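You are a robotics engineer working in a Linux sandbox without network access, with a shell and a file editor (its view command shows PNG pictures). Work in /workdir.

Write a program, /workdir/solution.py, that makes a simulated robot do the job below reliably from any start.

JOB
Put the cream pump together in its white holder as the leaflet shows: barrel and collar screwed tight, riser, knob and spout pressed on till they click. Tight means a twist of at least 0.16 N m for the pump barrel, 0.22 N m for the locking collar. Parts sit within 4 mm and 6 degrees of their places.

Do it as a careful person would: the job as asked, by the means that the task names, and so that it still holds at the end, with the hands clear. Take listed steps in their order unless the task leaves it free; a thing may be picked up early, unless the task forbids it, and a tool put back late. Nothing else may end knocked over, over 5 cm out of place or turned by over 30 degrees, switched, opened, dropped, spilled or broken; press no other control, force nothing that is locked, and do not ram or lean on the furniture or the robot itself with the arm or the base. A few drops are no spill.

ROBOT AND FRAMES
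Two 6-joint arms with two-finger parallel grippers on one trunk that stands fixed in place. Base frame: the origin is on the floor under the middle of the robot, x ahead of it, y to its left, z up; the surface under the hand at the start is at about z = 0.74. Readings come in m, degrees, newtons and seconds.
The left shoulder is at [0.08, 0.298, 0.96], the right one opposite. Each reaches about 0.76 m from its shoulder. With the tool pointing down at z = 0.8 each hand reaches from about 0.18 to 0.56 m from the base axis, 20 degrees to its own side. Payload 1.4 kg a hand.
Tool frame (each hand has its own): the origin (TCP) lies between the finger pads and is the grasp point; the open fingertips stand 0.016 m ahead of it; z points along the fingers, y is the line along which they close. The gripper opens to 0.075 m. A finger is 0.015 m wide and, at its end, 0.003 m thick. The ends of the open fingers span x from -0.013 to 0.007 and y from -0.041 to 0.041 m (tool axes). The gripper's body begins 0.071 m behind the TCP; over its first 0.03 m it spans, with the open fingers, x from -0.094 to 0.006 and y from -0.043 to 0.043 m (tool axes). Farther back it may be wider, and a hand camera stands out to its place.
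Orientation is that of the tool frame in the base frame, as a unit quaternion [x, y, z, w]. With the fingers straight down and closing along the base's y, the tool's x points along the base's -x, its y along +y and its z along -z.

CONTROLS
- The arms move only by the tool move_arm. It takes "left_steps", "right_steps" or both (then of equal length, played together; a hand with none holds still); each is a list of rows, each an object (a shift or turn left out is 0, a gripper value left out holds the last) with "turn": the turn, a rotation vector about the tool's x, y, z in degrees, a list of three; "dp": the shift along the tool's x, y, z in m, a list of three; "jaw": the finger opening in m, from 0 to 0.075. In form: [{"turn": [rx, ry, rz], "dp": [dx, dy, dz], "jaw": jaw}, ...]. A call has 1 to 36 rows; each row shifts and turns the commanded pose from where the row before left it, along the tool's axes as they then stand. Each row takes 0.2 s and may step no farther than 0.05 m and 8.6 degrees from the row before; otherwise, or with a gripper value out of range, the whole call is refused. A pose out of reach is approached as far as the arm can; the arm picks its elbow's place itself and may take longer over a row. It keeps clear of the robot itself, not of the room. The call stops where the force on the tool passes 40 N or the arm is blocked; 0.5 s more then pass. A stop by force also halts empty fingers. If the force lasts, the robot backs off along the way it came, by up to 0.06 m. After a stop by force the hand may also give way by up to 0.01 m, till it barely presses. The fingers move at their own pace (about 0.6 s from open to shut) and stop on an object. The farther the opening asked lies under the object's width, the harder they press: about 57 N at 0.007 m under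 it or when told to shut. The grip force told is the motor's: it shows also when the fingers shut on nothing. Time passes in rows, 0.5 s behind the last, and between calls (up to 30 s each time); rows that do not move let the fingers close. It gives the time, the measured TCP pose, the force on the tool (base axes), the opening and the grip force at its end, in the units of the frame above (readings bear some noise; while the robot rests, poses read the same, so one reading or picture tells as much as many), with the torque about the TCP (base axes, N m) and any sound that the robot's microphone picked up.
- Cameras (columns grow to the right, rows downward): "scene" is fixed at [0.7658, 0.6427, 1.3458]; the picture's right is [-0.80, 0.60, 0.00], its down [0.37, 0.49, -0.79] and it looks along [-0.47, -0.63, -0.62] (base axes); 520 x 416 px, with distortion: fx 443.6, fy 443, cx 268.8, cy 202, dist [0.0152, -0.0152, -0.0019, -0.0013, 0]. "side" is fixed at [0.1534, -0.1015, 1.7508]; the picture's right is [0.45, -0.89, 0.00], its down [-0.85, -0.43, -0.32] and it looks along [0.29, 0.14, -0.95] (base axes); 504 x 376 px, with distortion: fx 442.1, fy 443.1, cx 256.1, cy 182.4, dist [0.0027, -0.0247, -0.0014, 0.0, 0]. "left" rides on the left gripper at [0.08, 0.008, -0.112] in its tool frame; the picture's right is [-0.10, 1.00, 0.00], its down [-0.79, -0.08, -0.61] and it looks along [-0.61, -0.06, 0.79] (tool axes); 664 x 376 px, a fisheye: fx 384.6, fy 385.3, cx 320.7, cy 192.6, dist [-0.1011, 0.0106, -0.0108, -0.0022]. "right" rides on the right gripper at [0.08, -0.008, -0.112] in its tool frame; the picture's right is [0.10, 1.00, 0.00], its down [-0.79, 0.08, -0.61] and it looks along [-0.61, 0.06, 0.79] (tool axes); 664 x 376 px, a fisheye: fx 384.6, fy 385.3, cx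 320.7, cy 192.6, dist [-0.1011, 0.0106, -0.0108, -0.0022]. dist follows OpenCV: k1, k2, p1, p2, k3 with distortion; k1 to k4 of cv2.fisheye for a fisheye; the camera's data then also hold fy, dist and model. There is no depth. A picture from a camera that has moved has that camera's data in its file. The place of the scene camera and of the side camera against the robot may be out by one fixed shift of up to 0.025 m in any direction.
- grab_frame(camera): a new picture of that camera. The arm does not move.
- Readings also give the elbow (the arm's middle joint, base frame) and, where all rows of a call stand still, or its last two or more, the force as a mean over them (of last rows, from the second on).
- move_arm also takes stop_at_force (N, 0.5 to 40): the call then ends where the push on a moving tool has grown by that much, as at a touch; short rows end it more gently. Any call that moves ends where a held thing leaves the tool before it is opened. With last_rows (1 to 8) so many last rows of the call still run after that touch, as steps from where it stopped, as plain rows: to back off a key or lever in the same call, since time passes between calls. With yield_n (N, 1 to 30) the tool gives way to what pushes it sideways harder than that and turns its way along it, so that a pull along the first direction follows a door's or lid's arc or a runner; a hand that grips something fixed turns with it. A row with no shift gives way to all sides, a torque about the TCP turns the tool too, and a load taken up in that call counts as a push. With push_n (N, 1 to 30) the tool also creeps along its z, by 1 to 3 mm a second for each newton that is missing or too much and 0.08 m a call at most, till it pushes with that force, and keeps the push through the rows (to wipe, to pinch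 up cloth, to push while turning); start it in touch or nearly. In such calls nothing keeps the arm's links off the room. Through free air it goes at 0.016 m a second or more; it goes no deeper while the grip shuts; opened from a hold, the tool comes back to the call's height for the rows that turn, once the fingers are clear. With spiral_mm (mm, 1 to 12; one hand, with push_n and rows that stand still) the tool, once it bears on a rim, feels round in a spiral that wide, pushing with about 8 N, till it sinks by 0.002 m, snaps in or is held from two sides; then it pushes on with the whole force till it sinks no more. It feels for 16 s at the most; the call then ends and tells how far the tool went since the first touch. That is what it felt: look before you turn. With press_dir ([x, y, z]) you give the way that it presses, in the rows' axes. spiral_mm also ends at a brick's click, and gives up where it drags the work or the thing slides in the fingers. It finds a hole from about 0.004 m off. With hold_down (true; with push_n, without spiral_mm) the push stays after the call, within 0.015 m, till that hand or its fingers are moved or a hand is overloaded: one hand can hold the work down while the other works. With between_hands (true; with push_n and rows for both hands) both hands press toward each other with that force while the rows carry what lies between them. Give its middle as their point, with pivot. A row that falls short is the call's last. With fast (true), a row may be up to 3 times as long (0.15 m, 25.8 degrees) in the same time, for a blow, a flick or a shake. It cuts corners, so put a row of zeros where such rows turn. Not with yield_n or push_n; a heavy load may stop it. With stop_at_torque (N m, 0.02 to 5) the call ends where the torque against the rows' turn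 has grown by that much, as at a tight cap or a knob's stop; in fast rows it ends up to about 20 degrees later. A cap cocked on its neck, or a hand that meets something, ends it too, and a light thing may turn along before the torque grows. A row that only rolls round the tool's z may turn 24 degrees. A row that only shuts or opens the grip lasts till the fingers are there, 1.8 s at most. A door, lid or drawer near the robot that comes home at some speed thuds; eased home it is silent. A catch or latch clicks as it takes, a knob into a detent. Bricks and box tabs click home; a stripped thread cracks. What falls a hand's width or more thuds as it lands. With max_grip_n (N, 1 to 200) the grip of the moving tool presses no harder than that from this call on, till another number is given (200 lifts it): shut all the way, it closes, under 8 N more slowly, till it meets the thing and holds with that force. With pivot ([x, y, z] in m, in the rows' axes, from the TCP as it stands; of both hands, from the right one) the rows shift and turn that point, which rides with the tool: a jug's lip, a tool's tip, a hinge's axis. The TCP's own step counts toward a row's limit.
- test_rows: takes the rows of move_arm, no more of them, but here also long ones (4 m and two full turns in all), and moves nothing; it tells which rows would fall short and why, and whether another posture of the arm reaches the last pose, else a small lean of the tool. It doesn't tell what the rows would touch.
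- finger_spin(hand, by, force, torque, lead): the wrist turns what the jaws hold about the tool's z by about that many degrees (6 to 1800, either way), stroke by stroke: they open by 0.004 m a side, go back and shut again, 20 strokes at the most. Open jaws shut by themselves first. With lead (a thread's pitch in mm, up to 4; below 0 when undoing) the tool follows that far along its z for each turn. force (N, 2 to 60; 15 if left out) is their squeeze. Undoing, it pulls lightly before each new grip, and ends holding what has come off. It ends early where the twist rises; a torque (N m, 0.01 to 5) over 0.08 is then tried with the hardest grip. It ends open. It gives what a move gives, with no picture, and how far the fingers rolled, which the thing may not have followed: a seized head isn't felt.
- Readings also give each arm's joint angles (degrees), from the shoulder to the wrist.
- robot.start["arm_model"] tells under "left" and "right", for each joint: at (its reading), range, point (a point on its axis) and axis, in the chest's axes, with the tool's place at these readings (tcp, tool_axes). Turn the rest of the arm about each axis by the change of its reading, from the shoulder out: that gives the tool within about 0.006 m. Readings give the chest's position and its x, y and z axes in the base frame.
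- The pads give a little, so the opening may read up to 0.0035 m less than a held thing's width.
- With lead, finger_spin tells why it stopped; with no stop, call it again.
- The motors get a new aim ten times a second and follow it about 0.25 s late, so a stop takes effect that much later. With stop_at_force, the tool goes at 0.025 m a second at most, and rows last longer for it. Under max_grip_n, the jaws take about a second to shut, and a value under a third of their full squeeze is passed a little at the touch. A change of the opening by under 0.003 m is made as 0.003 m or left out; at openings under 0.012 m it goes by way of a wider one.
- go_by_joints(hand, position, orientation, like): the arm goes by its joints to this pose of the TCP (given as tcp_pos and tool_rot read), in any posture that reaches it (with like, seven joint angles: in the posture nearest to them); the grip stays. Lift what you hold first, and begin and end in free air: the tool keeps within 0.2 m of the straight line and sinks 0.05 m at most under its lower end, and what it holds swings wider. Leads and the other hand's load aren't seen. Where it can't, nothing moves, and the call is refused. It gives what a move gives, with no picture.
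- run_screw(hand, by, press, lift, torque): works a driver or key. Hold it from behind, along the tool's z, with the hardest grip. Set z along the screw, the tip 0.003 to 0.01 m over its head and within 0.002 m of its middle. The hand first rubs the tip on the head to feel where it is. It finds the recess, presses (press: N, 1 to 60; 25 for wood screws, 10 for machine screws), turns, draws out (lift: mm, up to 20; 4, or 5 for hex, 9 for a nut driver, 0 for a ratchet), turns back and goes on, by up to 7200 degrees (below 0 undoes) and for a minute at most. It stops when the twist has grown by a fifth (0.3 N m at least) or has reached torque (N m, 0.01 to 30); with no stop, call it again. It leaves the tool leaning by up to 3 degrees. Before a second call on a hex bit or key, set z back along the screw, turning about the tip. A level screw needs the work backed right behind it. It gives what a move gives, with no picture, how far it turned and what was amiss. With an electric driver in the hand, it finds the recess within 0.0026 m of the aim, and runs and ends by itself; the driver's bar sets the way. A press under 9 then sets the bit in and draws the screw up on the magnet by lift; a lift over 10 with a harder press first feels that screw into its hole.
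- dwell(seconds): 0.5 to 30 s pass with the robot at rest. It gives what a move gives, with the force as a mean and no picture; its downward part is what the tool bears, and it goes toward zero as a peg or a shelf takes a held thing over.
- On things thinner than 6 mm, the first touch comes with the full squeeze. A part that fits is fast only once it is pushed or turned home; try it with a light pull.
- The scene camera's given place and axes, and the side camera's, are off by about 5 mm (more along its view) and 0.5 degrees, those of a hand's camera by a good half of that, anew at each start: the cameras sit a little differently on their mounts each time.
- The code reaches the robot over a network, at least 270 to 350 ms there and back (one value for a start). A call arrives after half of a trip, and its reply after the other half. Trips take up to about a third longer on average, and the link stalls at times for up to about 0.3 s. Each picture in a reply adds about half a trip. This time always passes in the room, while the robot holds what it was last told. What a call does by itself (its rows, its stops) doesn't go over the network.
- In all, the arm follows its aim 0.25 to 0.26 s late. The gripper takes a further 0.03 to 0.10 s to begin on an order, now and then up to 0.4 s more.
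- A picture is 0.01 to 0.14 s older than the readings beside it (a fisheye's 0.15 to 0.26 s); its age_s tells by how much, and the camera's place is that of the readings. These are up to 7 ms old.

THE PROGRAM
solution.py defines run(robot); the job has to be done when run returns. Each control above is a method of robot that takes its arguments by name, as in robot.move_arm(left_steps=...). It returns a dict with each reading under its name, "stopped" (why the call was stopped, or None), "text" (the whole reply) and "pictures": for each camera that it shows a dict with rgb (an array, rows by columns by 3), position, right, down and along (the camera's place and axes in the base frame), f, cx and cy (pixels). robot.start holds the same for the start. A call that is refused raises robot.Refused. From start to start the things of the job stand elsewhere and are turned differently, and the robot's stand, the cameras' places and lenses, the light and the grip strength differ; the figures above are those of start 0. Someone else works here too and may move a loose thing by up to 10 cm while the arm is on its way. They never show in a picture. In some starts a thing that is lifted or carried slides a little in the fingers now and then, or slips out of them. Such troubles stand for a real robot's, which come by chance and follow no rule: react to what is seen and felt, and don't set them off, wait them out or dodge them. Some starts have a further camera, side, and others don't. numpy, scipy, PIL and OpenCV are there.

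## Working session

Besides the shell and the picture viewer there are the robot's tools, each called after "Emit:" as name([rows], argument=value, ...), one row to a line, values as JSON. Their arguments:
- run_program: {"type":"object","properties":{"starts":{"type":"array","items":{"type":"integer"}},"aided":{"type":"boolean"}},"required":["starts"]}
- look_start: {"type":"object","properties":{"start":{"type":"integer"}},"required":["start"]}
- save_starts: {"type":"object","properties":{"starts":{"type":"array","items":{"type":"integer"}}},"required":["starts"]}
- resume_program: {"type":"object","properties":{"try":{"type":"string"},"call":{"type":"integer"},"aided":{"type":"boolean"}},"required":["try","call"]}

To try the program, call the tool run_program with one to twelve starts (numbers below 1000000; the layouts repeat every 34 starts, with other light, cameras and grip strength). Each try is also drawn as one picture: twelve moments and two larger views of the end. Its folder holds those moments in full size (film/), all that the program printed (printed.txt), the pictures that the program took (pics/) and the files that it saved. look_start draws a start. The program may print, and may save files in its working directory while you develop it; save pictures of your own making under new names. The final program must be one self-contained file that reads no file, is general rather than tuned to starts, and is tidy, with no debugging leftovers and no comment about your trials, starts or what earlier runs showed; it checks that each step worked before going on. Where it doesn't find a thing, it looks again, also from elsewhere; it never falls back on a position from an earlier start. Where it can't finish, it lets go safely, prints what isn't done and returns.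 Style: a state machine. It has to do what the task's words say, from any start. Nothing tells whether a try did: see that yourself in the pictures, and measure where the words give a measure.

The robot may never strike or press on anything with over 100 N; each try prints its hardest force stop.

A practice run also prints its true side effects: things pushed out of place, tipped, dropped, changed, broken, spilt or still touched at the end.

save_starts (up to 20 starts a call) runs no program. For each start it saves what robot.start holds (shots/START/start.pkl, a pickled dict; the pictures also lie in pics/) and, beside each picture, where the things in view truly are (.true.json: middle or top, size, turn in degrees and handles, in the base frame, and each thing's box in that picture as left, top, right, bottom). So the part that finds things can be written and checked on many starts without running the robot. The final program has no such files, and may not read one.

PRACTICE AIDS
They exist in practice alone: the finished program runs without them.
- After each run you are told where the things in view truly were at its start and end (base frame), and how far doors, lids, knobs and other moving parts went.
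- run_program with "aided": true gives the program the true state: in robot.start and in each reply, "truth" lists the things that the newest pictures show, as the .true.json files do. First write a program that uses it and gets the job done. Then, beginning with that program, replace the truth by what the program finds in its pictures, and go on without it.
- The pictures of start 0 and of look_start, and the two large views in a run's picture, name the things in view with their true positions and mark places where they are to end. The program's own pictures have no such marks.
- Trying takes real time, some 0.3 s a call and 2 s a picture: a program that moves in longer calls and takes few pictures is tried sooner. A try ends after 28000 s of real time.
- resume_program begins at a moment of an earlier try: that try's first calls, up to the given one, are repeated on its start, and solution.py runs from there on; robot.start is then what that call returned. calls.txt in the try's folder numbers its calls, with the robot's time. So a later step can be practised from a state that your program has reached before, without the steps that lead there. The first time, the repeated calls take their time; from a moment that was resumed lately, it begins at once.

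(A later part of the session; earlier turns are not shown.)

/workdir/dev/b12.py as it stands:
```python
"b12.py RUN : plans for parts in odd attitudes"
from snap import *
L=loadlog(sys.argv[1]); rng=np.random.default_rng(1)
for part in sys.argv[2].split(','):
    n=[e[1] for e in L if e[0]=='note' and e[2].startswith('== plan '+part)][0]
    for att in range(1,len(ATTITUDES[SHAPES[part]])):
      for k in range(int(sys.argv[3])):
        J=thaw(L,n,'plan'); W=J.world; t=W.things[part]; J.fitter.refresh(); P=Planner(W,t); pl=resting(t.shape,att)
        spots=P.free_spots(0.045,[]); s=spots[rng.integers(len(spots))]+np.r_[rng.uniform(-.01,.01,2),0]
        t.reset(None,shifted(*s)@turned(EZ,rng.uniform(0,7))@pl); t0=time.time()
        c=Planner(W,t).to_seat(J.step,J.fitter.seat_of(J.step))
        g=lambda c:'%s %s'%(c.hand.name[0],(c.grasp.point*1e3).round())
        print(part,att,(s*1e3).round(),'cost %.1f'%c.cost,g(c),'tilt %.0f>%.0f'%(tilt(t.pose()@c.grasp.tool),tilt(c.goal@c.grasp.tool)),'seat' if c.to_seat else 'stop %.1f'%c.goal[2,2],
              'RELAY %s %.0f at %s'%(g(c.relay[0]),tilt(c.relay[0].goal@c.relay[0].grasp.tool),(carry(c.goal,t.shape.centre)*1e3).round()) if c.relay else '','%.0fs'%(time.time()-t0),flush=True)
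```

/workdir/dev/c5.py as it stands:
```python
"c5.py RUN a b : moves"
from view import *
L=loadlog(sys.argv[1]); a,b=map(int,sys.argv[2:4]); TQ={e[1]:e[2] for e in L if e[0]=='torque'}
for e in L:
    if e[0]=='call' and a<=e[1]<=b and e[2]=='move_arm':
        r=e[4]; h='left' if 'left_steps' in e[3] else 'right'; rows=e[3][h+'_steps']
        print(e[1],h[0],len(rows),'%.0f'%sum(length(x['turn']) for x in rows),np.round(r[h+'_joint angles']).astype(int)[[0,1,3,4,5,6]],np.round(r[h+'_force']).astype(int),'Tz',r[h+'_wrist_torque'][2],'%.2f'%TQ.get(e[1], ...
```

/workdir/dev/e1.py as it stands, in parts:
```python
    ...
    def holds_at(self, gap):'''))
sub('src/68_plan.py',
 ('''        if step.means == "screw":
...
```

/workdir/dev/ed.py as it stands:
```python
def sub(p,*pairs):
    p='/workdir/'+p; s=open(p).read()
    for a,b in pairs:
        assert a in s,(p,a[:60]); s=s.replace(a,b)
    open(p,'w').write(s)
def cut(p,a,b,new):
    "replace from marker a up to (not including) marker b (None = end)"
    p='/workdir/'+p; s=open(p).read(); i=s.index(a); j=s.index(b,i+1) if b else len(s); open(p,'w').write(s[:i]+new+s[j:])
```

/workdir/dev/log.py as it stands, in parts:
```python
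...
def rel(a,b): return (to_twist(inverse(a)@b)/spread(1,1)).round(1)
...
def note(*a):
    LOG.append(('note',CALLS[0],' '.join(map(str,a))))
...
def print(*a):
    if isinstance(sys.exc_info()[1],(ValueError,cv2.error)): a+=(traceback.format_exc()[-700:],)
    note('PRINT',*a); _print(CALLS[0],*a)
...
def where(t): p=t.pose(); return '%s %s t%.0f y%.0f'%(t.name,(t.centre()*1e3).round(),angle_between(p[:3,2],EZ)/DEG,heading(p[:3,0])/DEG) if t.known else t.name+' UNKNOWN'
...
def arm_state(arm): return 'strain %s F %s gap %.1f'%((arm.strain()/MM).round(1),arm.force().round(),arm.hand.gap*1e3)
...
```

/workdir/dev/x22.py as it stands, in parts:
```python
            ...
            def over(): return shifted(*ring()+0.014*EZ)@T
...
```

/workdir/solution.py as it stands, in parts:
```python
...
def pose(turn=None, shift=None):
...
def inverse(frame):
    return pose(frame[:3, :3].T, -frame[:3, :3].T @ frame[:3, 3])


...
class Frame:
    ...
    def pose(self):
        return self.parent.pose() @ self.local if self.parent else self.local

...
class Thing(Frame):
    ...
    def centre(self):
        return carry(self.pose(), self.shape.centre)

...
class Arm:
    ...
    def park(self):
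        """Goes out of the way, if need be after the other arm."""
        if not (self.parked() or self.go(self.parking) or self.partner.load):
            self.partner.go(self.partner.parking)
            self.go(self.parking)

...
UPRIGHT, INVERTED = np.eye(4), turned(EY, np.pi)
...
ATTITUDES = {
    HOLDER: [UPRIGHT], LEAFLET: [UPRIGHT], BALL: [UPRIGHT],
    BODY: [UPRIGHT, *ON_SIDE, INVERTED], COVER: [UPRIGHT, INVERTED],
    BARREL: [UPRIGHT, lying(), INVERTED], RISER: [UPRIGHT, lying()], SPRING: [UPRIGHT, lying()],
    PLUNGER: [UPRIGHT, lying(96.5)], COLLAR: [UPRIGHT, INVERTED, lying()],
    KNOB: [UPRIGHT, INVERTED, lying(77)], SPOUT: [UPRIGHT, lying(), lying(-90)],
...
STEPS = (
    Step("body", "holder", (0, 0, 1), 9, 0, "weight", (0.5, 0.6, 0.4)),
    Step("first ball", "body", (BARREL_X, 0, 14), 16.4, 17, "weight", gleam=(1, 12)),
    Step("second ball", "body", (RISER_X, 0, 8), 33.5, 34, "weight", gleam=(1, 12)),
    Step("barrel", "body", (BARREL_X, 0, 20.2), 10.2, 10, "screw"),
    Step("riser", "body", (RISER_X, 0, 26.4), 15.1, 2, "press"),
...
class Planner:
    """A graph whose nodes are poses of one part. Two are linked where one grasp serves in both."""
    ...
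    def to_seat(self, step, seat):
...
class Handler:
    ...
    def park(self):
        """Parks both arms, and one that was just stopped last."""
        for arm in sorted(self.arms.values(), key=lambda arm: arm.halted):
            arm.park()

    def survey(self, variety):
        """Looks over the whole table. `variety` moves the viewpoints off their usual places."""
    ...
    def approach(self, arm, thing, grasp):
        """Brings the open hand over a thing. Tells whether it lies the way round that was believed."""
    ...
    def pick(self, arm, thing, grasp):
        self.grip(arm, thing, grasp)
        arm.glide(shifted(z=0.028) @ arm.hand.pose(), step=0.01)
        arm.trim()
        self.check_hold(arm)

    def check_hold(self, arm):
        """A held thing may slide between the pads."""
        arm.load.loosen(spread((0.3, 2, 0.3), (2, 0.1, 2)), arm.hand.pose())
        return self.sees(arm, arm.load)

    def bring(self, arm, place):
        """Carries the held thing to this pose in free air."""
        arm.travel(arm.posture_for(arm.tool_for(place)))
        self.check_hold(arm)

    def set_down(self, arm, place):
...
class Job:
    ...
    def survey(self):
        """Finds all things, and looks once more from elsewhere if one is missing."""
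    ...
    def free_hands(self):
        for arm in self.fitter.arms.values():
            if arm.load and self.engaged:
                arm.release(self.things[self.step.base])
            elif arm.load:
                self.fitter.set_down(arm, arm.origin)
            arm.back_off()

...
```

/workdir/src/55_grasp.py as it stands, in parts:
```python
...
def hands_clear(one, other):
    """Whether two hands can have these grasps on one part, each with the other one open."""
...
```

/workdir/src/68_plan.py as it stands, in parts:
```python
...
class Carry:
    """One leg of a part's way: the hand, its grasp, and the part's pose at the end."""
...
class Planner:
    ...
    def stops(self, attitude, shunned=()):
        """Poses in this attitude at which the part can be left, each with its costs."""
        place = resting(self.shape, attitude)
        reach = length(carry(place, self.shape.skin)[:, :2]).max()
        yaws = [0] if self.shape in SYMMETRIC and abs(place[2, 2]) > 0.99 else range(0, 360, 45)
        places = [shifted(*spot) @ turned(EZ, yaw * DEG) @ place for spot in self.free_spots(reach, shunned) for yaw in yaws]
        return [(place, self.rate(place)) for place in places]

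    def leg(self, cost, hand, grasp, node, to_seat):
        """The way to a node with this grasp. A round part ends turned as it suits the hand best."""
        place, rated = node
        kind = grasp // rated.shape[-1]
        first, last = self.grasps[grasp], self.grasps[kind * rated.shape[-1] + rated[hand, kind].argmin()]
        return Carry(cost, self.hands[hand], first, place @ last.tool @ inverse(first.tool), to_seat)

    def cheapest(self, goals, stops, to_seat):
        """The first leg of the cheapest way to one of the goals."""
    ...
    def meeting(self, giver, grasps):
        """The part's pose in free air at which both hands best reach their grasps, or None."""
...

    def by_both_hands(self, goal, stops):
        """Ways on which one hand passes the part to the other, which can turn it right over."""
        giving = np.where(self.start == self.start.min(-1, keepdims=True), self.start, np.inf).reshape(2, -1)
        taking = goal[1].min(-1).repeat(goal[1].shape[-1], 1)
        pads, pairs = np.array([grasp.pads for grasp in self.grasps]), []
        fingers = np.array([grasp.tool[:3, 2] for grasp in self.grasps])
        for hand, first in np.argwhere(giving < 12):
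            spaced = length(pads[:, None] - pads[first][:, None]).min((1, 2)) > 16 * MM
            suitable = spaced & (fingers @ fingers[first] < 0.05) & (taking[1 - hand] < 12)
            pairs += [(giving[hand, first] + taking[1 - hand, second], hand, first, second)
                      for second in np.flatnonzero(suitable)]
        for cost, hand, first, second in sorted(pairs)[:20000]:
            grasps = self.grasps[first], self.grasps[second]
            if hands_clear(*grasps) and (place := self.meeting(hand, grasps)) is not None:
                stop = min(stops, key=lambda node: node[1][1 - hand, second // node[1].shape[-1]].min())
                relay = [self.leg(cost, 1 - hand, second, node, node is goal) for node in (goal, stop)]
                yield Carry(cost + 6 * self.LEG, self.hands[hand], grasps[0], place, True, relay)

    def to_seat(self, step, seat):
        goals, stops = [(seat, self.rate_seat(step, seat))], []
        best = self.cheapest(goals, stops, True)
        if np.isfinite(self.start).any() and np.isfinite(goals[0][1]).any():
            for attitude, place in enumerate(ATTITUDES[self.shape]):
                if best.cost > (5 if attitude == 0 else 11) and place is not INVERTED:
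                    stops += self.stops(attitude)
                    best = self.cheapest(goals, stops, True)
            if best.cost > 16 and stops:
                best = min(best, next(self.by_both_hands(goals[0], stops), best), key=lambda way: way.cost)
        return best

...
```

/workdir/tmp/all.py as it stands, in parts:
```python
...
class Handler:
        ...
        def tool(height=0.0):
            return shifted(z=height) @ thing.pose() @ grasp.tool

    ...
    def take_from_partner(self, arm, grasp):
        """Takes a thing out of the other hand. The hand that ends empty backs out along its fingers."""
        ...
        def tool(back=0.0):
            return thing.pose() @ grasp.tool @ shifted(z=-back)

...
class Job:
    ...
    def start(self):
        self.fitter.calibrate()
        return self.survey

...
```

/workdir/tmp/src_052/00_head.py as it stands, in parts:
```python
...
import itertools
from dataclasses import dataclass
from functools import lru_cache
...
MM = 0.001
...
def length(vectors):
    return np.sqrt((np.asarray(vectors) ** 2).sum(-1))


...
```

```bash
cd /workdir/dev && python - <<'EOF'
from ed import *
cut('src/68_plan.py','    def by_both_hands','    def to_seat','''    def pairs(self, giving, taking):
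        """Grasps from different sides for a hand that gives and one that takes, the cheapest first."""
        pads, found = np.array([grasp.pads for grasp in self.grasps]), []
        fingers = np.array([grasp.tool[:3, 2] for grasp in self.grasps])
        for hand, first in np.argwhere(giving < 16):
            spaced = length(pads[:, None] - pads[first][:, None]).min((1, 2)) > 16 * MM
            suitable = spaced & (fingers @ fingers[first] < 0.05) & (taking[1 - hand] < 8)
            found += [(giving[hand, first] + taking[1 - hand, second], hand, first, second)
                      for second in np.flatnonzero(suitable)]
        return sorted(found)[:30000]

    def by_both_hands(self, goal, stops):
        """The first leg of a way on which one hand passes the part to the other, or None. That can
        turn a part right over."""
        turns = self.start.shape[-1]
        offers = np.array([self.start] + [rated + (self.start.min(-1) + rated.min(-1)).min() + self.LEG
                                          for _, rated in stops])
        giving = np.where(offers == offers.min((0, 3))[..., None], offers, np.inf).reshape(len(offers), 2, -1)
        for cost, hand, first, second in self.pairs(giving.min(0), goal[1].min(-1).repeat(turns, 1)):
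            grasps, cost = (self.grasps[first], self.grasps[second]), cost + 6 * self.LEG
            if hands_clear(*grasps) and (place := self.meeting(hand, grasps)) is not None:
                if source := giving[:, hand, first].argmin():
                    return replace(self.cheapest([stops[source - 1]], [], False), cost=cost)
                spare = min(stops, key=lambda stop: stop[1][1 - hand, second // turns].min())
                relay = [self.leg(cost, 1 - hand, second, node, node is goal) for node in (goal, spare)]
                return Carry(cost, self.hands[hand], grasps[0], place, True, relay)
        return None

''')
sub('src/68_plan.py',('''            if best.cost > 16 and stops:
                best = min(best, next(self.by_both_hands(goals[0], stops), best), key=lambda way: way.cost)
''','''            if best.cost > 16 and stops and (way := self.by_both_hands(goals[0], stops)) and way.cost < best.cost:
                return way
'''))
sub('src/00_head.py',("import dataclass","import dataclass, replace"))
EOF
python b12.py 052_start146 spout 1; python b12.py 052_start139 spout,knob,collar,cover,body 2 | cut -c1-150
```

```text
spout 1 [ 319. -291.  748.] cost 17.4 r [  0. -34.  22.] tilt 3>3 stop 0.0  27s
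spout 2 [502. 278. 740.] cost 12.8 l [  0. -34.  22.] tilt 3>47 seat RELAY r [ 0.  0. 17.] 10 at [ 300.    0. 1000.] 21s
spout 3 [ 311. -201.  748.] cost 11.3 r [0. 0. 8.] tilt 0>90 seat RELAY l [ 0.  0. 17.] 30 at [ 300.    0. 1050.] 22s
spout 1 [435. 245. 748.] cost 13.6 l [0. 0. 8.] tilt 50>72 seat RELAY r [ 0.  0. 17.] 40 at [ 300.    0. 1050.] 24s
spout 1 [422. 250. 748.] cost 13.7 l [0. 0. 8.] tilt 50>72 seat RELAY r [ 0.  0. 17.] 40 at [ 300.   -0. 1050.] 23s
spout 2 [ 359. -229.  748.] cost 13.7 r [0. 0. 8.] tilt 12>95 seat RELAY l [ 0.  0. 17.] 20 at [ 360.    0. 1050.] 24s
spout 2 [343. 113. 740.] cost 18.5 l [  0. -34.  22.] tilt 7>7 stop 0.0  31s
spout 3 [ 361. -135.  748.] cost 11.3 r [0. 0. 8.] tilt 0>90 seat RELAY l [ 0.  0. 17.] 30 at [ 360.    0. 1050.] 24s
spout 3 [ 352. -225.  748.] cost 11.5 r [0. 0. 8.] tilt 0>90 seat RELAY l [ 0.  0. 17.] 40 at [ 360.    0. 1050.] 25s
knob 1 [362.  38. 740.] cost 11.8 r [ 0.  0. 18.] tilt 0>90 seat RELAY l [ 0.  0. 18.] 30 at [ 360.    0. 1050.] 6s
knob 1 [346. 117. 740.] cost 12.3 l [ 0.  0. 18.] tilt 0>90 seat RELAY r [ 0.  0. 18.] 50 at [ 420.    0. 1050.] 6s
knob 2 [ 555. -208.  740.] cost 4.8 r [ 0.  0. 18.] tilt 15>80 seat  0s
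knob 2 [ 364. -122.  748.] cost 3.5 r [ 0.  0. 18.] tilt 37>40 seat  0s
collar 1 [ 537. -203.  740.] cost 12.4 r [ 0.  0. 14.] tilt 0>89 seat RELAY l [ 0.  0. 14.] 30 at [ 360.    0. 1050.] 6s
collar 1 [ 537. -309.  740.] cost 12.3 r [ 0.  0. 14.] tilt 0>89 seat RELAY l [ 0.  0. 14.] 30 at [ 360.    0. 1050.] 6s
collar 2 [ 357. -121.  748.] cost 5.3 l [ 0.  0. 14.] tilt 30>60 seat  2s
collar 2 [410. 349. 748.] cost 4.7 l [ 0.  0. 14.] tilt 20>70 seat  0s
cover 1 [414. 350. 748.] cost 12.2 l [3. 0. 8.] tilt 0>88 seat RELAY r [30.  0.  8.] 50 at [ 420.    0. 1050.] 1s
cover 1 [ 552. -114.  740.] cost 13.4 r [30.  0.  8.] tilt 10>90 seat RELAY l [3. 0. 8.] 30 at [ 360.    0. 1050.] 1s
body 1 [357.  20. 740.] cost 6.5 l [35.  0. 33.] tilt 50>40 stop 1.0  5s
body 1 [ 541. -198.  740.] cost 11.0 r [35.  0. 33.] tilt 42>50 stop 1.0  8s
body 2 [357.   8. 740.] cost 4.9 r [35.  0. 33.] tilt 30>60 seat  0s
body 2 [ 549. -182.  740.] cost 6.1 r [35.  0. 33.] tilt 33>60 seat  4s
body 3 [546. -88. 740.] cost 13.8 r [35.  0. 33.] tilt 20>97 seat RELAY l [35.  0. 33.] 50 at [ 300.    0. 1050.] 13s
body 3 [352.   2. 740.] cost 10.4 r [ 8.  0. 16.] tilt 0>90 seat RELAY l [35.  0. 33.] 30 at [ 360.    0. 1050.] 8s
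```

```bash
cd /workdir && cat build.sh && sed -n 1,60p dev/hooks.py && cat > dev/x24.py <<'EOF'
# experiment: turn parts over by hand-over, survey, turn them back
def seat_guess(job,part):
    places={'holder':job.things['holder'].pose()}
    for step in STEPS:
        places[step.part]=places[step.base]@step.local
        if step.part==part: return step,places[part]
def run_carry(job,thing,way,goal=None):
    f=job.fitter; arm=f.arms[way.hand.name]
    note('  carry',where(thing),way.hand.name,way.grasp.point*1e3,'cost %.1f'%way.cost,'relay' if way.relay else '')
    if not f.approach(arm,thing,way.grasp): note('approach false'); return False
    f.pick(arm,thing,way.grasp)
    if way.relay:
        f.bring(arm,way.goal); arm=arm.partner; arm.origin=way.relay[1].goal
        f.take_from_partner(arm,way.relay[0].grasp); note('  taken',arm_state(arm),'off',rel(inverse(arm.grasp.tool),thing.local)); f.check_hold(arm); note('  taken',arm_state(arm),'off',rel(inverse(arm.grasp.tool),thing.local))
        f.set_down(arm,way.relay[0].goal if goal else way.relay[1].goal)
    else: f.set_down(arm,way.goal if not way.to_seat else arm.origin)
    note('  down',where(thing)); return way.to_seat
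def script(job):
    W=job.world; f=job.fitter
    def guarded(fn):
        try: return fn()
        except job.troubles as t:
            print('Setback',t); job.free_hands(); f.survey(variety=1)
    def turn_over(name):
        t=W.things[name]; P=Planner(W,t); sh=[W.things['holder'].centre()]
        att=[i for i,a in enumerate(ATTITUDES[t.shape]) if a is INVERTED][0]
        goals=sorted(P.stops(att,sh),key=lambda g:g[1].min())
        for g in goals[:3]:
            way=P.by_both_hands(g,[g])
            if way and way.relay: return run_carry(job,t,way,True)
        print('no way to invert',name)
    def turn_back(name):
        t=W.things[name]
        for _ in range(3):
            if not t.known: print(name,'unknown'); return
            step,seat=seat_guess(job,name); way=Planner(W,t).to_seat(step,seat)
            if way.cost==np.inf: print('no way back',name); return
            if run_carry(job,t,way): print(name,'back',where(t)); return
    for name in PARTS: guarded(lambda:turn_over(name)); print(name,'over',where(W.things[name]))
    for name in PARTS: W.things[name].known=False
    f.survey(variety=1)
    for name in PARTS: print('found',where(W.things[name]))
    for name in PARTS: guarded(lambda:turn_back(name))
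    f.park()
PARTS=('cover','collar','knob','body','spout')
Job.plan=script
EOF
./build.sh dev/log.py dev/x24.py && python -c "import ast;ast.parse(open('solution.py').read())" && cd dev && python mock.py 032_start34
```

```text
#!/bin/sh
# ./build.sh -> final ; ./build.sh dev/x.py -> with hooks and that run()
cd /workdir
if [ -z "$1" ]; then cat src/*.py > solution.py; else cat src/*.py dev/hooks.py "$@" > solution.py; fi
python -c "import solution" && wc -l solution.py
# ---- dev hooks ----
import pickle, time, traceback
LOG=[]; CALLS=[0]
def note(*a):
    LOG.append(('note',CALLS[0],' '.join(map(str,a))))
class Spy:
    def __init__(s,robot): s._r=robot; s.start=robot.start; s.Refused=robot.Refused; s.truth=robot.start.get('truth')
    def __getattr__(s,name):
        if name.startswith('_'): raise AttributeError(name)
        f=getattr(s._r,name)
        def g(**k):
            if CALLS[0]>1500: raise KeyboardInterrupt
            r=f(**k); CALLS[0]+=1
            if r.get('truth') is not None: s.truth=r['truth']
            rr={a:b for a,b in r.items() if a!='pictures'}
            if r.get('pictures'): rr['pictures']={c:{a:b for a,b in p.items() if a!='rgb'} for c,p in r['pictures'].items()}
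            rr.pop('text',0); rr.pop('truth',0); LOG.append(('call',CALLS[0],name,k,rr))
            extra=[l for l in r['text'].splitlines() if not l.startswith(('left_','right_','chest','time_s','left joints','right joints'))]
            if name!='grab_frame' and (extra or r.get('stopped')): note('  >',name,r.get('stopped'),' | '.join(extra)[:300])
            return r
        return g
_match=World.match
def match_logged(self,sights,*a,**k):
    before=[seen(v.camera,t) for v,t in sights]; fits=_match(self,sights,*a,**k)
    for (view,t),b,fit in zip(sights,before,fits): C=view.camera.pose(); LOG.append(('fit',view.picture.call,view.hand.name,t.name,b,fit.relative,fit.share,fit.expected,C,view.picture.gap,C@view.robot[0][1],seen(view.camera,t)))
    return fits
_pinit=Picture.__init__
def pinit(self,*a): _pinit(self,*a); self.call=CALLS[0]
Picture.__init__=pinit
World.match=match_logged
def save_log(): pickle.dump(LOG,open('log.pkl','wb'))
def snapshot(name,obj):
    pickle.dump(obj,open(f'snap_{name}.pkl','wb')); note('SNAP',name)
np.set_printoptions(precision=2,suppress=True,linewidth=200)
2907 solution.py
The body is in place.
The first ball is in place.
The second ball is in place.
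The barrel is in place.
The riser is in place.
The spring is in place.
The plunger is in place.
The cover is in place.
The collar is in place.
The knob is in place.
The spout is in place.
The pump is together.
032_start34 478 33s 
```

Emit:
run_program(starts=[0,1,2,3])

```text
start 0: the program ran to its end; ended at 722 s after 321 calls; force stops 0; side effects: pump cover is still touched; picture: runs/053_start0/film.png
truly, at the start (base frame, m): valve body middle [0.329, 0.316, 0.767], turned -8.0 degrees; valve ball middle [0.53, 0.302, 0.755], turned 159.0 degrees; valve ball middle [0.406, 0.387, 0.747], turned 130.0 degrees; return spring middle [0.296, 0.065, 0.767], turned -22.0 degrees; pump plunger middle [0.62, 0.127, 0.777], turned 12.0 degrees; cover plate middle [0.347, -0.291, 0.754], turned 133.0 degrees; pump barrel middle [0.465, 0.327, 0.798], turned -75.0 degrees; riser tube middle [0.452, -0.24, 0.808], turned -81.0 degrees; locking collar middle [0.6, 0.008, 0.75], turned -3.0 degrees; pump knob middle [0.596, -0.149, 0.752], turned 122.0 degrees; pump spout middle [0.465, -0.313, 0.779], turned -81.0 degrees; drying board middle [0.448, 0.245, 0.752], turned -90.0 degrees; drying board middle [0.403, -0.248, 0.76], turned -81.0 degrees; red plug middle [0.384, 0.558, 0.747], turned -90.0 degrees; green plug middle [0.3, 0.558, 0.747], turned -90.0 degrees; yellow price ticket middle [0.45, -0.729, 0.77], turned -90.0 degrees
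truly, at the end (base frame, m): valve body middle [0.367, -0.21, 0.765], turned 91.0 degrees; valve ball middle [0.53, 0.302, 0.755], turned 159.0 degrees; valve ball middle [0.406, 0.387, 0.747], turned 130.0 degrees; return spring middle [0.296, 0.065, 0.767], turned -22.0 degrees; pump plunger middle [0.62, 0.127, 0.777], turned 12.0 degrees; cover plate middle [0.418, 0.007, 1.045], turned -160.0 degrees; pump barrel middle [0.465, 0.327, 0.798], turned -75.0 degrees; riser tube middle [0.452, -0.24, 0.808], turned -81.0 degrees; locking collar middle [0.31, 0.127, 0.75], turned -12.0 degrees; pump knob middle [0.31, 0.186, 0.752], turned -58.0 degrees; pump spout middle [0.37, -0.323, 0.761], turned -89.0 degrees; green plug middle [0.3, 0.558, 0.747], turned -90.0 degrees; red plug middle [0.384, 0.558, 0.747], turned -90.0 degrees; blue plug middle [0.342, 0.628, 0.747], turned -90.0 degrees; yellow plug middle [0.426, 0.628, 0.747], turned -90.0 degrees; drying board middle [0.448, 0.245, 0.752], turned -90.0 degrees
86 cover over cover [424. 203. 756.] t179 y90
128 collar over collar [313. 125. 749.] t180 y-105
172 knob over knob [313. 185. 755.] t176 y-30
212 body over body [ 370. -212.  769.] t177 y92
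253 spout over spout [ 373. -328.  762.] t176 y-88
292 found cover [424. 203. 755.] t180 y90
292 found collar [314. 126. 750.] t180 y180
292 found knob [313. 185. 753.] t180 y-180
292 found body UNKNOWN
292 found spout [ 373. -326.  762.] t180 y-88
321 Setback out of the right arm's reach
321 Setback: out of the right arm's reach.
321 Setback: out of the right arm's reach.
321 Setback: out of the right arm's reach.
321 Setback: out of the right arm's reach.
321 Setback: out of the right arm's reach.
321 Setback: out of the right arm's reach.
321 Setback: out of the right arm's reach.
321 Not done: body, first ball, second ball, barrel, riser, spring, plunger, cover, collar, knob, spout

start 1: the program ran to its end; ended at 824 s after 385 calls; force stops 0; side effects: none; picture: runs/053_start1/film.png
truly, at the start (base frame, m): valve body middle [0.315, 0.19, 0.766], turned -165.0 degrees; valve ball middle [0.352, 0.359, 0.755], turned -92.0 degrees; valve ball middle [0.297, 0.274, 0.747], turned -29.0 degrees; return spring middle [0.452, 0.234, 0.775], turned 152.0 degrees; pump plunger middle [0.657, 0.212, 0.777], turned 141.0 degrees; cover plate middle [0.358, -0.433, 0.751], turned -155.0 degrees; pump barrel middle [0.347, -0.005, 0.76], turned -97.0 degrees; riser tube middle [0.476, -0.263, 0.808], turned -87.0 degrees; locking collar middle [0.389, -0.105, 0.75], turned 9.0 degrees; pump knob middle [0.437, -0.177, 0.76], turned -9.0 degrees; pump spout middle [0.48, -0.338, 0.779], turned -87.0 degrees; drying board middle [0.441, 0.262, 0.752], turned -88.0 degrees; drying board middle [0.426, -0.266, 0.76], turned -87.0 degrees; yellow price ticket middle [0.45, -0.729, 0.77], turned -90.0 degrees; green price ticket middle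 [0.45, -0.792, 0.77], turned -90.0 degrees; lane divider middle [0.548, -0.729, 0.769], turned -90.0 degrees
truly, at the end (base frame, m): valve body middle [0.315, 0.19, 0.766], turned -165.0 degrees; valve ball middle [0.297, 0.274, 0.747], turned -29.0 degrees; return spring middle [0.452, 0.234, 0.775], turned 152.0 degrees; pump plunger middle [0.657, 0.212, 0.777], turned 141.0 degrees; cover plate middle [0.357, -0.432, 0.751], turned -155.0 degrees; pump barrel middle [0.347, -0.005, 0.76], turned -97.0 degrees; riser tube middle [0.476, -0.263, 0.808], turned -87.0 degrees; locking collar middle [0.406, -0.07, 0.75], turned 32.0 degrees; pump knob middle [0.406, -0.01, 0.752], turned 27.0 degrees; pump spout middle [0.339, -0.107, 0.753], turned -135.0 degrees; green plug middle [0.3, 0.558, 0.747], turned -90.0 degrees; red plug middle [0.384, 0.558, 0.747], turned -90.0 degrees; blue plug middle [0.342, 0.628, 0.747], turned -90.0 degrees; yellow plug middle [0.426, 0.628, 0.747], turned -90.0 degrees; drying board middle [0.426, -0.266, 0.76], turned -87.0 degrees; drying board middle [0.441, 0.262, 0.752], turned -88.0 degrees
44 no way to invert cover
44 cover over cover [ 360. -435.  751.] t5 y-155
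86 collar over collar [337.  96. 747.] t178 y-45
125 knob over knob [ 391. -301.  765.] t177 y-60
125 no way to invert body
125 body over body [316. 193. 765.] t6 y-165
168 spout over spout [ 338. -105.  754.] t177 y-89
206 found cover [ 359. -435.  751.] t3 y-155
206 found collar [335.  96. 750.] t180 y180
206 found knob [ 391. -302.  762.] t180 y-180
206 found body [316. 192. 765.] t6 y-165
206 found spout [ 338. -105.  754.] t179 y-88
231 cover back cover [ 356. -435.  751.] t8 y-155
274 collar back collar [409. -70. 750.] t1 y-30
317 knob back knob [408.  -9. 750.] t1 y15
342 body back body [315. 193. 766.] t5 y-165
384 spout back spout [ 342. -108.  752.] t4 y-135

start 2: the program ran to its end; ended at 1088 s after 443 calls; force stops 0; side effects: pump valve is still touched; picture: runs/053_start2/film.png
truly, at the start (base frame, m): valve body middle [0.208, 0.12, 0.76], turned 82.0 degrees; valve ball middle [0.43, 0.278, 0.755], turned -12.0 degrees; valve ball middle [0.389, 0.223, 0.755], turned 179.0 degrees; return spring middle [0.275, -0.072, 0.767], turned 178.0 degrees; pump plunger middle [0.413, 0.052, 0.777], turned 55.0 degrees; cover plate middle [0.227, -0.223, 0.754], turned 83.0 degrees; pump barrel middle [0.253, 0.017, 0.76], turned 174.0 degrees; riser tube middle [0.342, -0.287, 0.808], turned -100.0 degrees; locking collar middle [0.57, -0.338, 0.75], turned 48.0 degrees; pump knob middle [0.463, -0.346, 0.752], turned 136.0 degrees; pump spout middle [0.329, -0.361, 0.779], turned -100.0 degrees; drying board middle [0.367, 0.232, 0.752], turned -100.0 degrees; drying board middle [0.292, -0.278, 0.76], turned -100.0 degrees; leaflet middle [0.633, -0.014, 0.873], turned -80.0 degrees; yellow price ticket middle [0.35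, -0.779, 0.77], turned -90.0 degrees; lane divider middle [0.448, -0.779, 0.769], turned -90.0 degrees
truly, at the end (base frame, m): valve body middle [0.293, 0.001, 1.043], turned -15.0 degrees; valve ball middle [0.43, 0.278, 0.755], turned -11.0 degrees; valve ball middle [0.389, 0.223, 0.755], turned 179.0 degrees; return spring middle [0.275, -0.072, 0.767], turned 178.0 degrees; pump plunger middle [0.413, 0.052, 0.777], turned 55.0 degrees; cover plate middle [0.225, -0.221, 0.754], turned 83.0 degrees; pump barrel middle [0.253, 0.017, 0.76], turned 174.0 degrees; riser tube middle [0.342, -0.287, 0.808], turned -100.0 degrees; locking collar middle [0.572, -0.337, 0.75], turned 48.0 degrees; pump knob middle [0.305, 0.264, 0.76], turned 15.0 degrees; pump spout middle [0.327, 0.184, 0.761], turned -92.0 degrees; drying board middle [0.292, -0.278, 0.76], turned -100.0 degrees; leaflet middle [0.633, -0.014, 0.873], turned -80.0 degrees; drying board middle [0.367, 0.232, 0.752], turned -99.0 degrees; yellow price ticket middle [0.35, -0.779, 0.77], turned -90.0 degrees; lane divider middle [0.448, -0.779, 0.769], turned -90.0 degrees
47 Setback the right hand met something
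85 cover over cover [ 228. -229.  756.] t2 y82
104 Setback the collar is not to be seen
158 collar over collar [ 574. -346.  751.] t2 y-9
198 knob over knob [337. 270. 765.] t176 y45
242 body over body [ 466. -388.  760.] t170 y-91
281 spout over spout [331. 179. 761.] t177 y-91
319 found cover [ 228. -229.  756.] t0 y83
319 found collar [ 574. -346.  750.] t0 y-0
319 found knob [336. 271. 761.] t180 y180
319 found body [ 466. -388.  759.] t179 y-91
319 found spout [330. 181. 762.] t180 y-92
343 cover back cover [ 227. -226.  757.] t1 y83
369 collar back collar [ 577. -345.  750.] t2 y-8
374 Setback the knob is not where it was
443 Setback out of the left arm's reach
443 Setback: out of the left arm's reach.
443 Setback: out of the left arm's reach.
443 Setback: out of the left arm's reach.
443 Setback: out of the left arm's reach.
443 Setback: out of the left arm's reach.
443 Setback: out of the left arm's reach.
443 Setback: out of the left arm's reach.
443 Not done: body, first ball, second ball, barrel, riser, spring, plunger, cover, collar, knob, spout

start 3: the program ran to its end; ended at 1273 s after 503 calls; force stops 0; side effects: pump cover is still touched; picture: runs/053_start3/film.png
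truly, at the start (base frame, m): valve body middle [0.698, 0.368, 0.76], turned 70.0 degrees; valve ball middle [0.507, 0.213, 0.755], turned 92.0 degrees; valve ball middle [0.451, 0.115, 0.764], turned 22.0 degrees; return spring middle [0.602, 0.351, 0.767], turned -8.0 degrees; pump plunger middle [0.296, 0.294, 0.777], turned -149.0 degrees; cover plate middle [0.469, -0.379, 0.746], turned 24.0 degrees; pump barrel middle [0.548, 0.136, 0.76], turned -115.0 degrees; riser tube middle [0.438, -0.18, 0.808], turned -89.0 degrees; locking collar middle [0.355, 0.105, 0.75], turned 91.0 degrees; pump knob middle [0.567, -0.027, 0.752], turned 143.0 degrees; pump spout middle [0.439, -0.255, 0.779], turned -89.0 degrees; drying board middle [0.448, 0.295, 0.752], turned -90.0 degrees; drying board middle [0.388, -0.18, 0.76], turned -89.0 degrees; yellow price ticket middle [0.45, -0.679, 0.77], turned -90.0 degrees; green plug middle [0.3, 0.608, 0.747], turned -90.0 degrees; red plug middle [0.384, 0.608, 0.747], turned -90.0 degrees
truly, at the end (base frame, m): 
122 cover over cover [429. 253. 756.] t179 y-135
142 Setback the collar is not to be seen
144 Setback: the right arm was stopped.
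199 no way to invert cover
199 cover over cover [429. 253. 754.] t179 y-135
217 Setback the collar is not to be seen
268 collar over collar [362. 104. 748.] t2 y145
311 knob over knob [322. 154. 755.] t176 y-0
339 Setback missed the body
393 body over body [712. 366. 765.] t1 y69
433 spout over spout [ 359. -238.  761.] t177 y-135
473 found cover [429. 252. 755.] t179 y-135
473 found collar [362. 104. 749.] t0 y0
473 found knob [323. 154. 753.] t180 y180
473 found body [714. 366. 761.] t0 y69
473 found spout [ 360. -236.  762.] t180 y-136
503 Setback out of the right arm's reach
503 Setback: out of the right arm's reach.
503 Setback: out of the right arm's reach.
503 Setback: out of the right arm's reach.
503 Setback: out of the right arm's reach.
503 Setback: out of the right arm's reach.
503 Setback: out of the right arm's reach.
503 Not done: body, first ball, second ball, barrel, riser, spring, plunger, cover, collar, knob, spout
```

```bash
cd /workdir && awk '($1>=36 && $1<=48)||($1>=86 && $1<=122)' runs/053_start2/notes.txt | grep -v "^[0-9]*      [a-z]" | cut -c1-200; echo ----; awk '($1>=124 && $1<=146)||($1>=200&&$1<=220)||($1>=312&&$1<=342)' runs/053_start3/notes.txt | grep -v "^[0-9]*      [a-z]" | cut -c1-250
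```

```text
44   carry cover [ 227. -229.  755.] t1 y82 right [-52.   0.  11.] cost 17.2 relay
46     look r cover 0.73/180 cover [ 228. -229.  755.] t1 y83
47   > move_arm None right hand out of reach, approached as far as the arm can: row 1 (row 1: the arm would meet the robot's body; short by 0.009 m and 0.0 degrees)
47 PRINT Setback the right hand met something
87     look r collar 0.62/63 collar [ 575. -346.  749.] t0 y-9
90     look r collar 0.64/66 collar [ 575. -345.  749.] t1 y-9
92     look r collar 0.65/67 collar [ 575. -345.  749.] t1 y-9
94   < grip strain [0.5 0.1 0.2] F [-0.  0.  1.] gap 47.7 off [-0.   0.4 -0.1 -1.1  0.   0.1]
96     look r collar 0.64/61 [   0.1 -159.1   -0.     7.     0.2   20. ]
99     look r collar 0.69/61 [   0.1 -158.8    0.2    7.3    0.2   19.6]
102     look l collar 0.37/62 [   0.1 -158.8    0.2    7.3    0.2   19.6]
102     NOT SEEN
104 PRINT Setback the collar is not to be seen
107     look r collar 0.65/61 [   0.1 -159.     0.1    7.2    0.2   19.7]
118     look r collar 0.64/65 collar [ 575. -346.  752.] t2 y-9
----
125     look r collar 0.59/68 collar [361. 105. 749.] t2 y94
127     look r collar 0.63/67 collar [361. 105. 749.] t2 y94
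129     look r collar 0.58/70 collar [361. 105. 749.] t2 y94
133   < grip strain [-0.5 -0.3 -0. ] F [2. 3. 1.] gap 46.7 off [-0.1 -0.1 -0.2 -0.   0.   1. ]
135     look r collar 0.59/58 [ -61.7 -149.2   10.3    3.4    0.    20.1]
137     look r collar 0.69/58 [ -61.6 -149.1   10.6    3.4    0.1   20.1]
140     look l collar 0.36/66 [ -61.6 -149.1   10.6    3.4    0.1   20.1]
140     NOT SEEN
142 PRINT Setback the collar is not to be seen
144   > move_arm None right hand out of reach, approached as far as the arm can: row 2 (row 2: the arm would meet the other arm; short by 0.013 m and 0.0 degrees)
144 PRINT Setback: the right arm was stopped.
144 == recover body t=387 cpu=78 mem=286
201     look r collar 0.58/67 collar [363. 103. 748.] t2 y144
204     look r collar 0.62/69 collar [363. 103. 748.] t2 y145
206     look r collar 0.57/70 collar [363. 103. 748.] t2 y145
208   < grip strain [ 0.7  0.9 -0.1] F [ 0. -2.  0.] gap 47.3 off [-0.  -0.  -0.1 -0.   0.7  0.6]
210     look r collar 0.57/57 [-116.7 -117.    20.2    2.     0.2   19.4]
212     look r collar 0.68/57 [-116.5 -117.    20.5    2.     0.2   19.4]
215     look l collar 0.31/65 [-116.5 -117.    20.5    2.     0.2   19.4]
215     NOT SEEN
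217 PRINT Setback the collar is not to be seen
220     look r collar 0.57/56 [-116.8 -117.2   20.1    1.8    0.2   19.5]
313     look l body 0.76/99 body [705. 367. 763.] t0 y69
315     look l body 0.74/148 body [707. 369. 763.] t0 y69
317     look l body 0.69/151 body [707. 369. 763.] t0 y69
321   < grip strain [-0.9 -0.3 -0.5] F [-9. -2. -0.] gap 30.8 off [-0.5 -0.1  0.1  0.3 -1.3  1.1]
323     look l body 0.72/145 [ -82.5 -106.8   39.3   29.5  -34.1   21.5]
326     look l body 0.75/143 [ -82.4 -106.9   39.4   29.4  -34.1   21.6]
329     look r body 0.61/73 [ -82.4 -106.9   39.1   29.3  -34.1   21.6]
332     look r body 0.52/75 [ -82.4 -106.9   39.    29.3  -34.2   21.7]
335     look r body 0.53/59 [ -82.4 -106.9   39.    29.3  -34.2   21.6]
339 PRINT Setback missed the body
342     look l body 0.73/145 [ -82.4 -106.9   39.2   29.4  -34.1   21.6]
```

```bash
cd /workdir/dev && python view.py 053_start2 102 collar 0.16 && cp ../tmp/a.png ../tmp/b1.png && python view.py 053_start3 140,215,335 - && python - <<'EOF'
from PIL import Image
a=Image.open('/workdir/tmp/a.png'); b=Image.open('/workdir/tmp/b1.png'); print(a.size,b.size)
EOF
cat view.py | head -50; python c5.py 053_start3 326 341
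```

```text
(1860, 1052) (1920, 480)
"view.py RUN call[,call..] [thing|-] [size]: overlays of logged fits (red=before, green/magenta=after)"
from lib import *
class Log(list): pass
def loadlog(run):
    d=sorted(glob.glob(f'/workdir/runs/{run}*'))[0]; L=Log(pickle.load(open(d+'/log.pkl','rb'))); L.dir=d; return L
def picture_at(L,n):
    G=[e for e in L if e[0]=='call' and 'pictures' in e[4]]; k=next(k for k,e in enumerate(G) if e[1]>=n); cam,p=next(iter(G[k][4]['pictures'].items()))
    F=sorted(glob.glob(L.dir+'/pics/*.png'),key=lambda f:int(os.path.basename(f).split('_')[0]))[-len(G):]; assert F[k].endswith(cam+'.png')
    return Picture({**p,'rgb':cv2.imread(F[k])[...,::-1].copy()},None)
def draw(L,n,focus=None,size=None,px=480,plain=False):
    n=next(e[1] for e in L if e[0]=='call' and e[1]>=n and 'pictures' in e[4]); p=picture_at(L,n); F=[e for e in L if e[0]=='fit' and e[1]==n]
    lab=f'{n} '+' '.join(f'{e[3][:6]}:{e[6]:.2f}' for e in F)
    if not F: return p.rgb,lab
    hand=inverse(F[0][8])@F[0][10]; scr=[(PALM,hand)]+[(FINGERS[s],hand@shifted(y=s*F[0][9]/2)) for s in (-1,1)]
    e=next((e for e in F if e[3]==focus),F[-1]); sh=SHAPES[e[3]]
    if focus=='-':
        im=cv2.resize(p.rgb,None,fx=1.4,fy=1.4,interpolation=cv2.INTER_CUBIC)
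        for e in F:
            o=seen_outline(p,SHAPES[e[3]],e[5],scr)
            for u in (p.project(carry(e[5],o.points))+.5)*1.4-.5: cv2.circle(im,tuple((u*16).astype(int)),12,(0,255,0) if e[6]>0.4 else (255,0,0),-1,cv2.LINE_AA,4)
        return im,lab
    return zoom(p,carry(e[5],sh.centre),size or sh.radius*2.3,px,[] if plain else [(SHAPES[f[3]],f[5]) for f in F],scr+[(SHAPES[f[3]],f[5]) for f in F],F[0][8][2,:3],0.7),lab
if __name__=='__main__':
    L=loadlog(sys.argv[1]); focus=sys.argv[3] if len(sys.argv)>3 else None; size=float(sys.argv[4]) if len(sys.argv)>4 else None
    R=[draw(L,int(n.rstrip('p')),focus,size,plain=n.endswith('p')) for n in sys.argv[2].split(',')]
    grid([r[0] for r in R],2 if focus=='-' else 4,'/workdir/tmp/a.png',1,[r[1] for r in R])
327 r 26 127 [ 18  -2 147 -54  41   0] [1 0 2] Tz -0.04 0.00 gap 43.5 [ 386.   -63.  1013.8] 
328 r 1 1 [ 18  -2 147 -55  42   0] [0 0 2] Tz 0.07 0.00 gap 43.5 [ 385.8  -59.4 1013.9] 
330 r 3 0 [ 24   4 141 -56  46   0] [-5 -3  1] Tz 0.05 0.00 gap 43.5 [ 399.6  -25.2 1015.8] 
331 r 1 0 [ 24   4 141 -55  46   0] [-2 -1  0] Tz -0.01 0.00 gap 43.5 [ 401.2  -26.  1014.8] 
333 r 2 0 [ 26   7 137 -55  49   0] [-4 -2  0] Tz 0.03 0.00 gap 43.5 [ 410.    -5.  1014.8] 
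334 r 1 0 [ 26   8 137 -54  49   0] [-3 -2  0] Tz 0.02 0.00 gap 43.5 [ 411.5   -4.5 1013.1] 
336 r 1 0 [ 27   8 137 -54  50   0] [ 4  0 -1] Tz 0.07 0.00 gap 43.5 [ 410.6   -3.6 1013.3] 
337 r 1 0 [ 27   8 137 -54  49   0] [-3 -1  0] Tz 0.0 0.00 gap 35.1 [ 410.5   -3.8 1013. ] 
338 r 1 0 [ 26   8 137 -54  49   0] [0 0 1] Tz 0.03 0.00 gap 44.0 [ 410.5   -3.9 1013.1] 
339 r 5 0 [ 19  -1 146 -55  42   0] [ 4  2 -1] Tz -0.03 0.00 gap 44.0 [ 388.5  -57.9 1009.6] 
340 l 36 128 [-12  61  52  17  76 -13] [-14  -3  -1] Tz -0.05 0.00 gap 30.8 [706.4 401.2 863.8] 
341 l 5 0 [-12  65  57   7  76 -13] [ 0 -1  2] Tz -0.03 0.00 gap 30.8 [706.8 400.5 804.2] 
```

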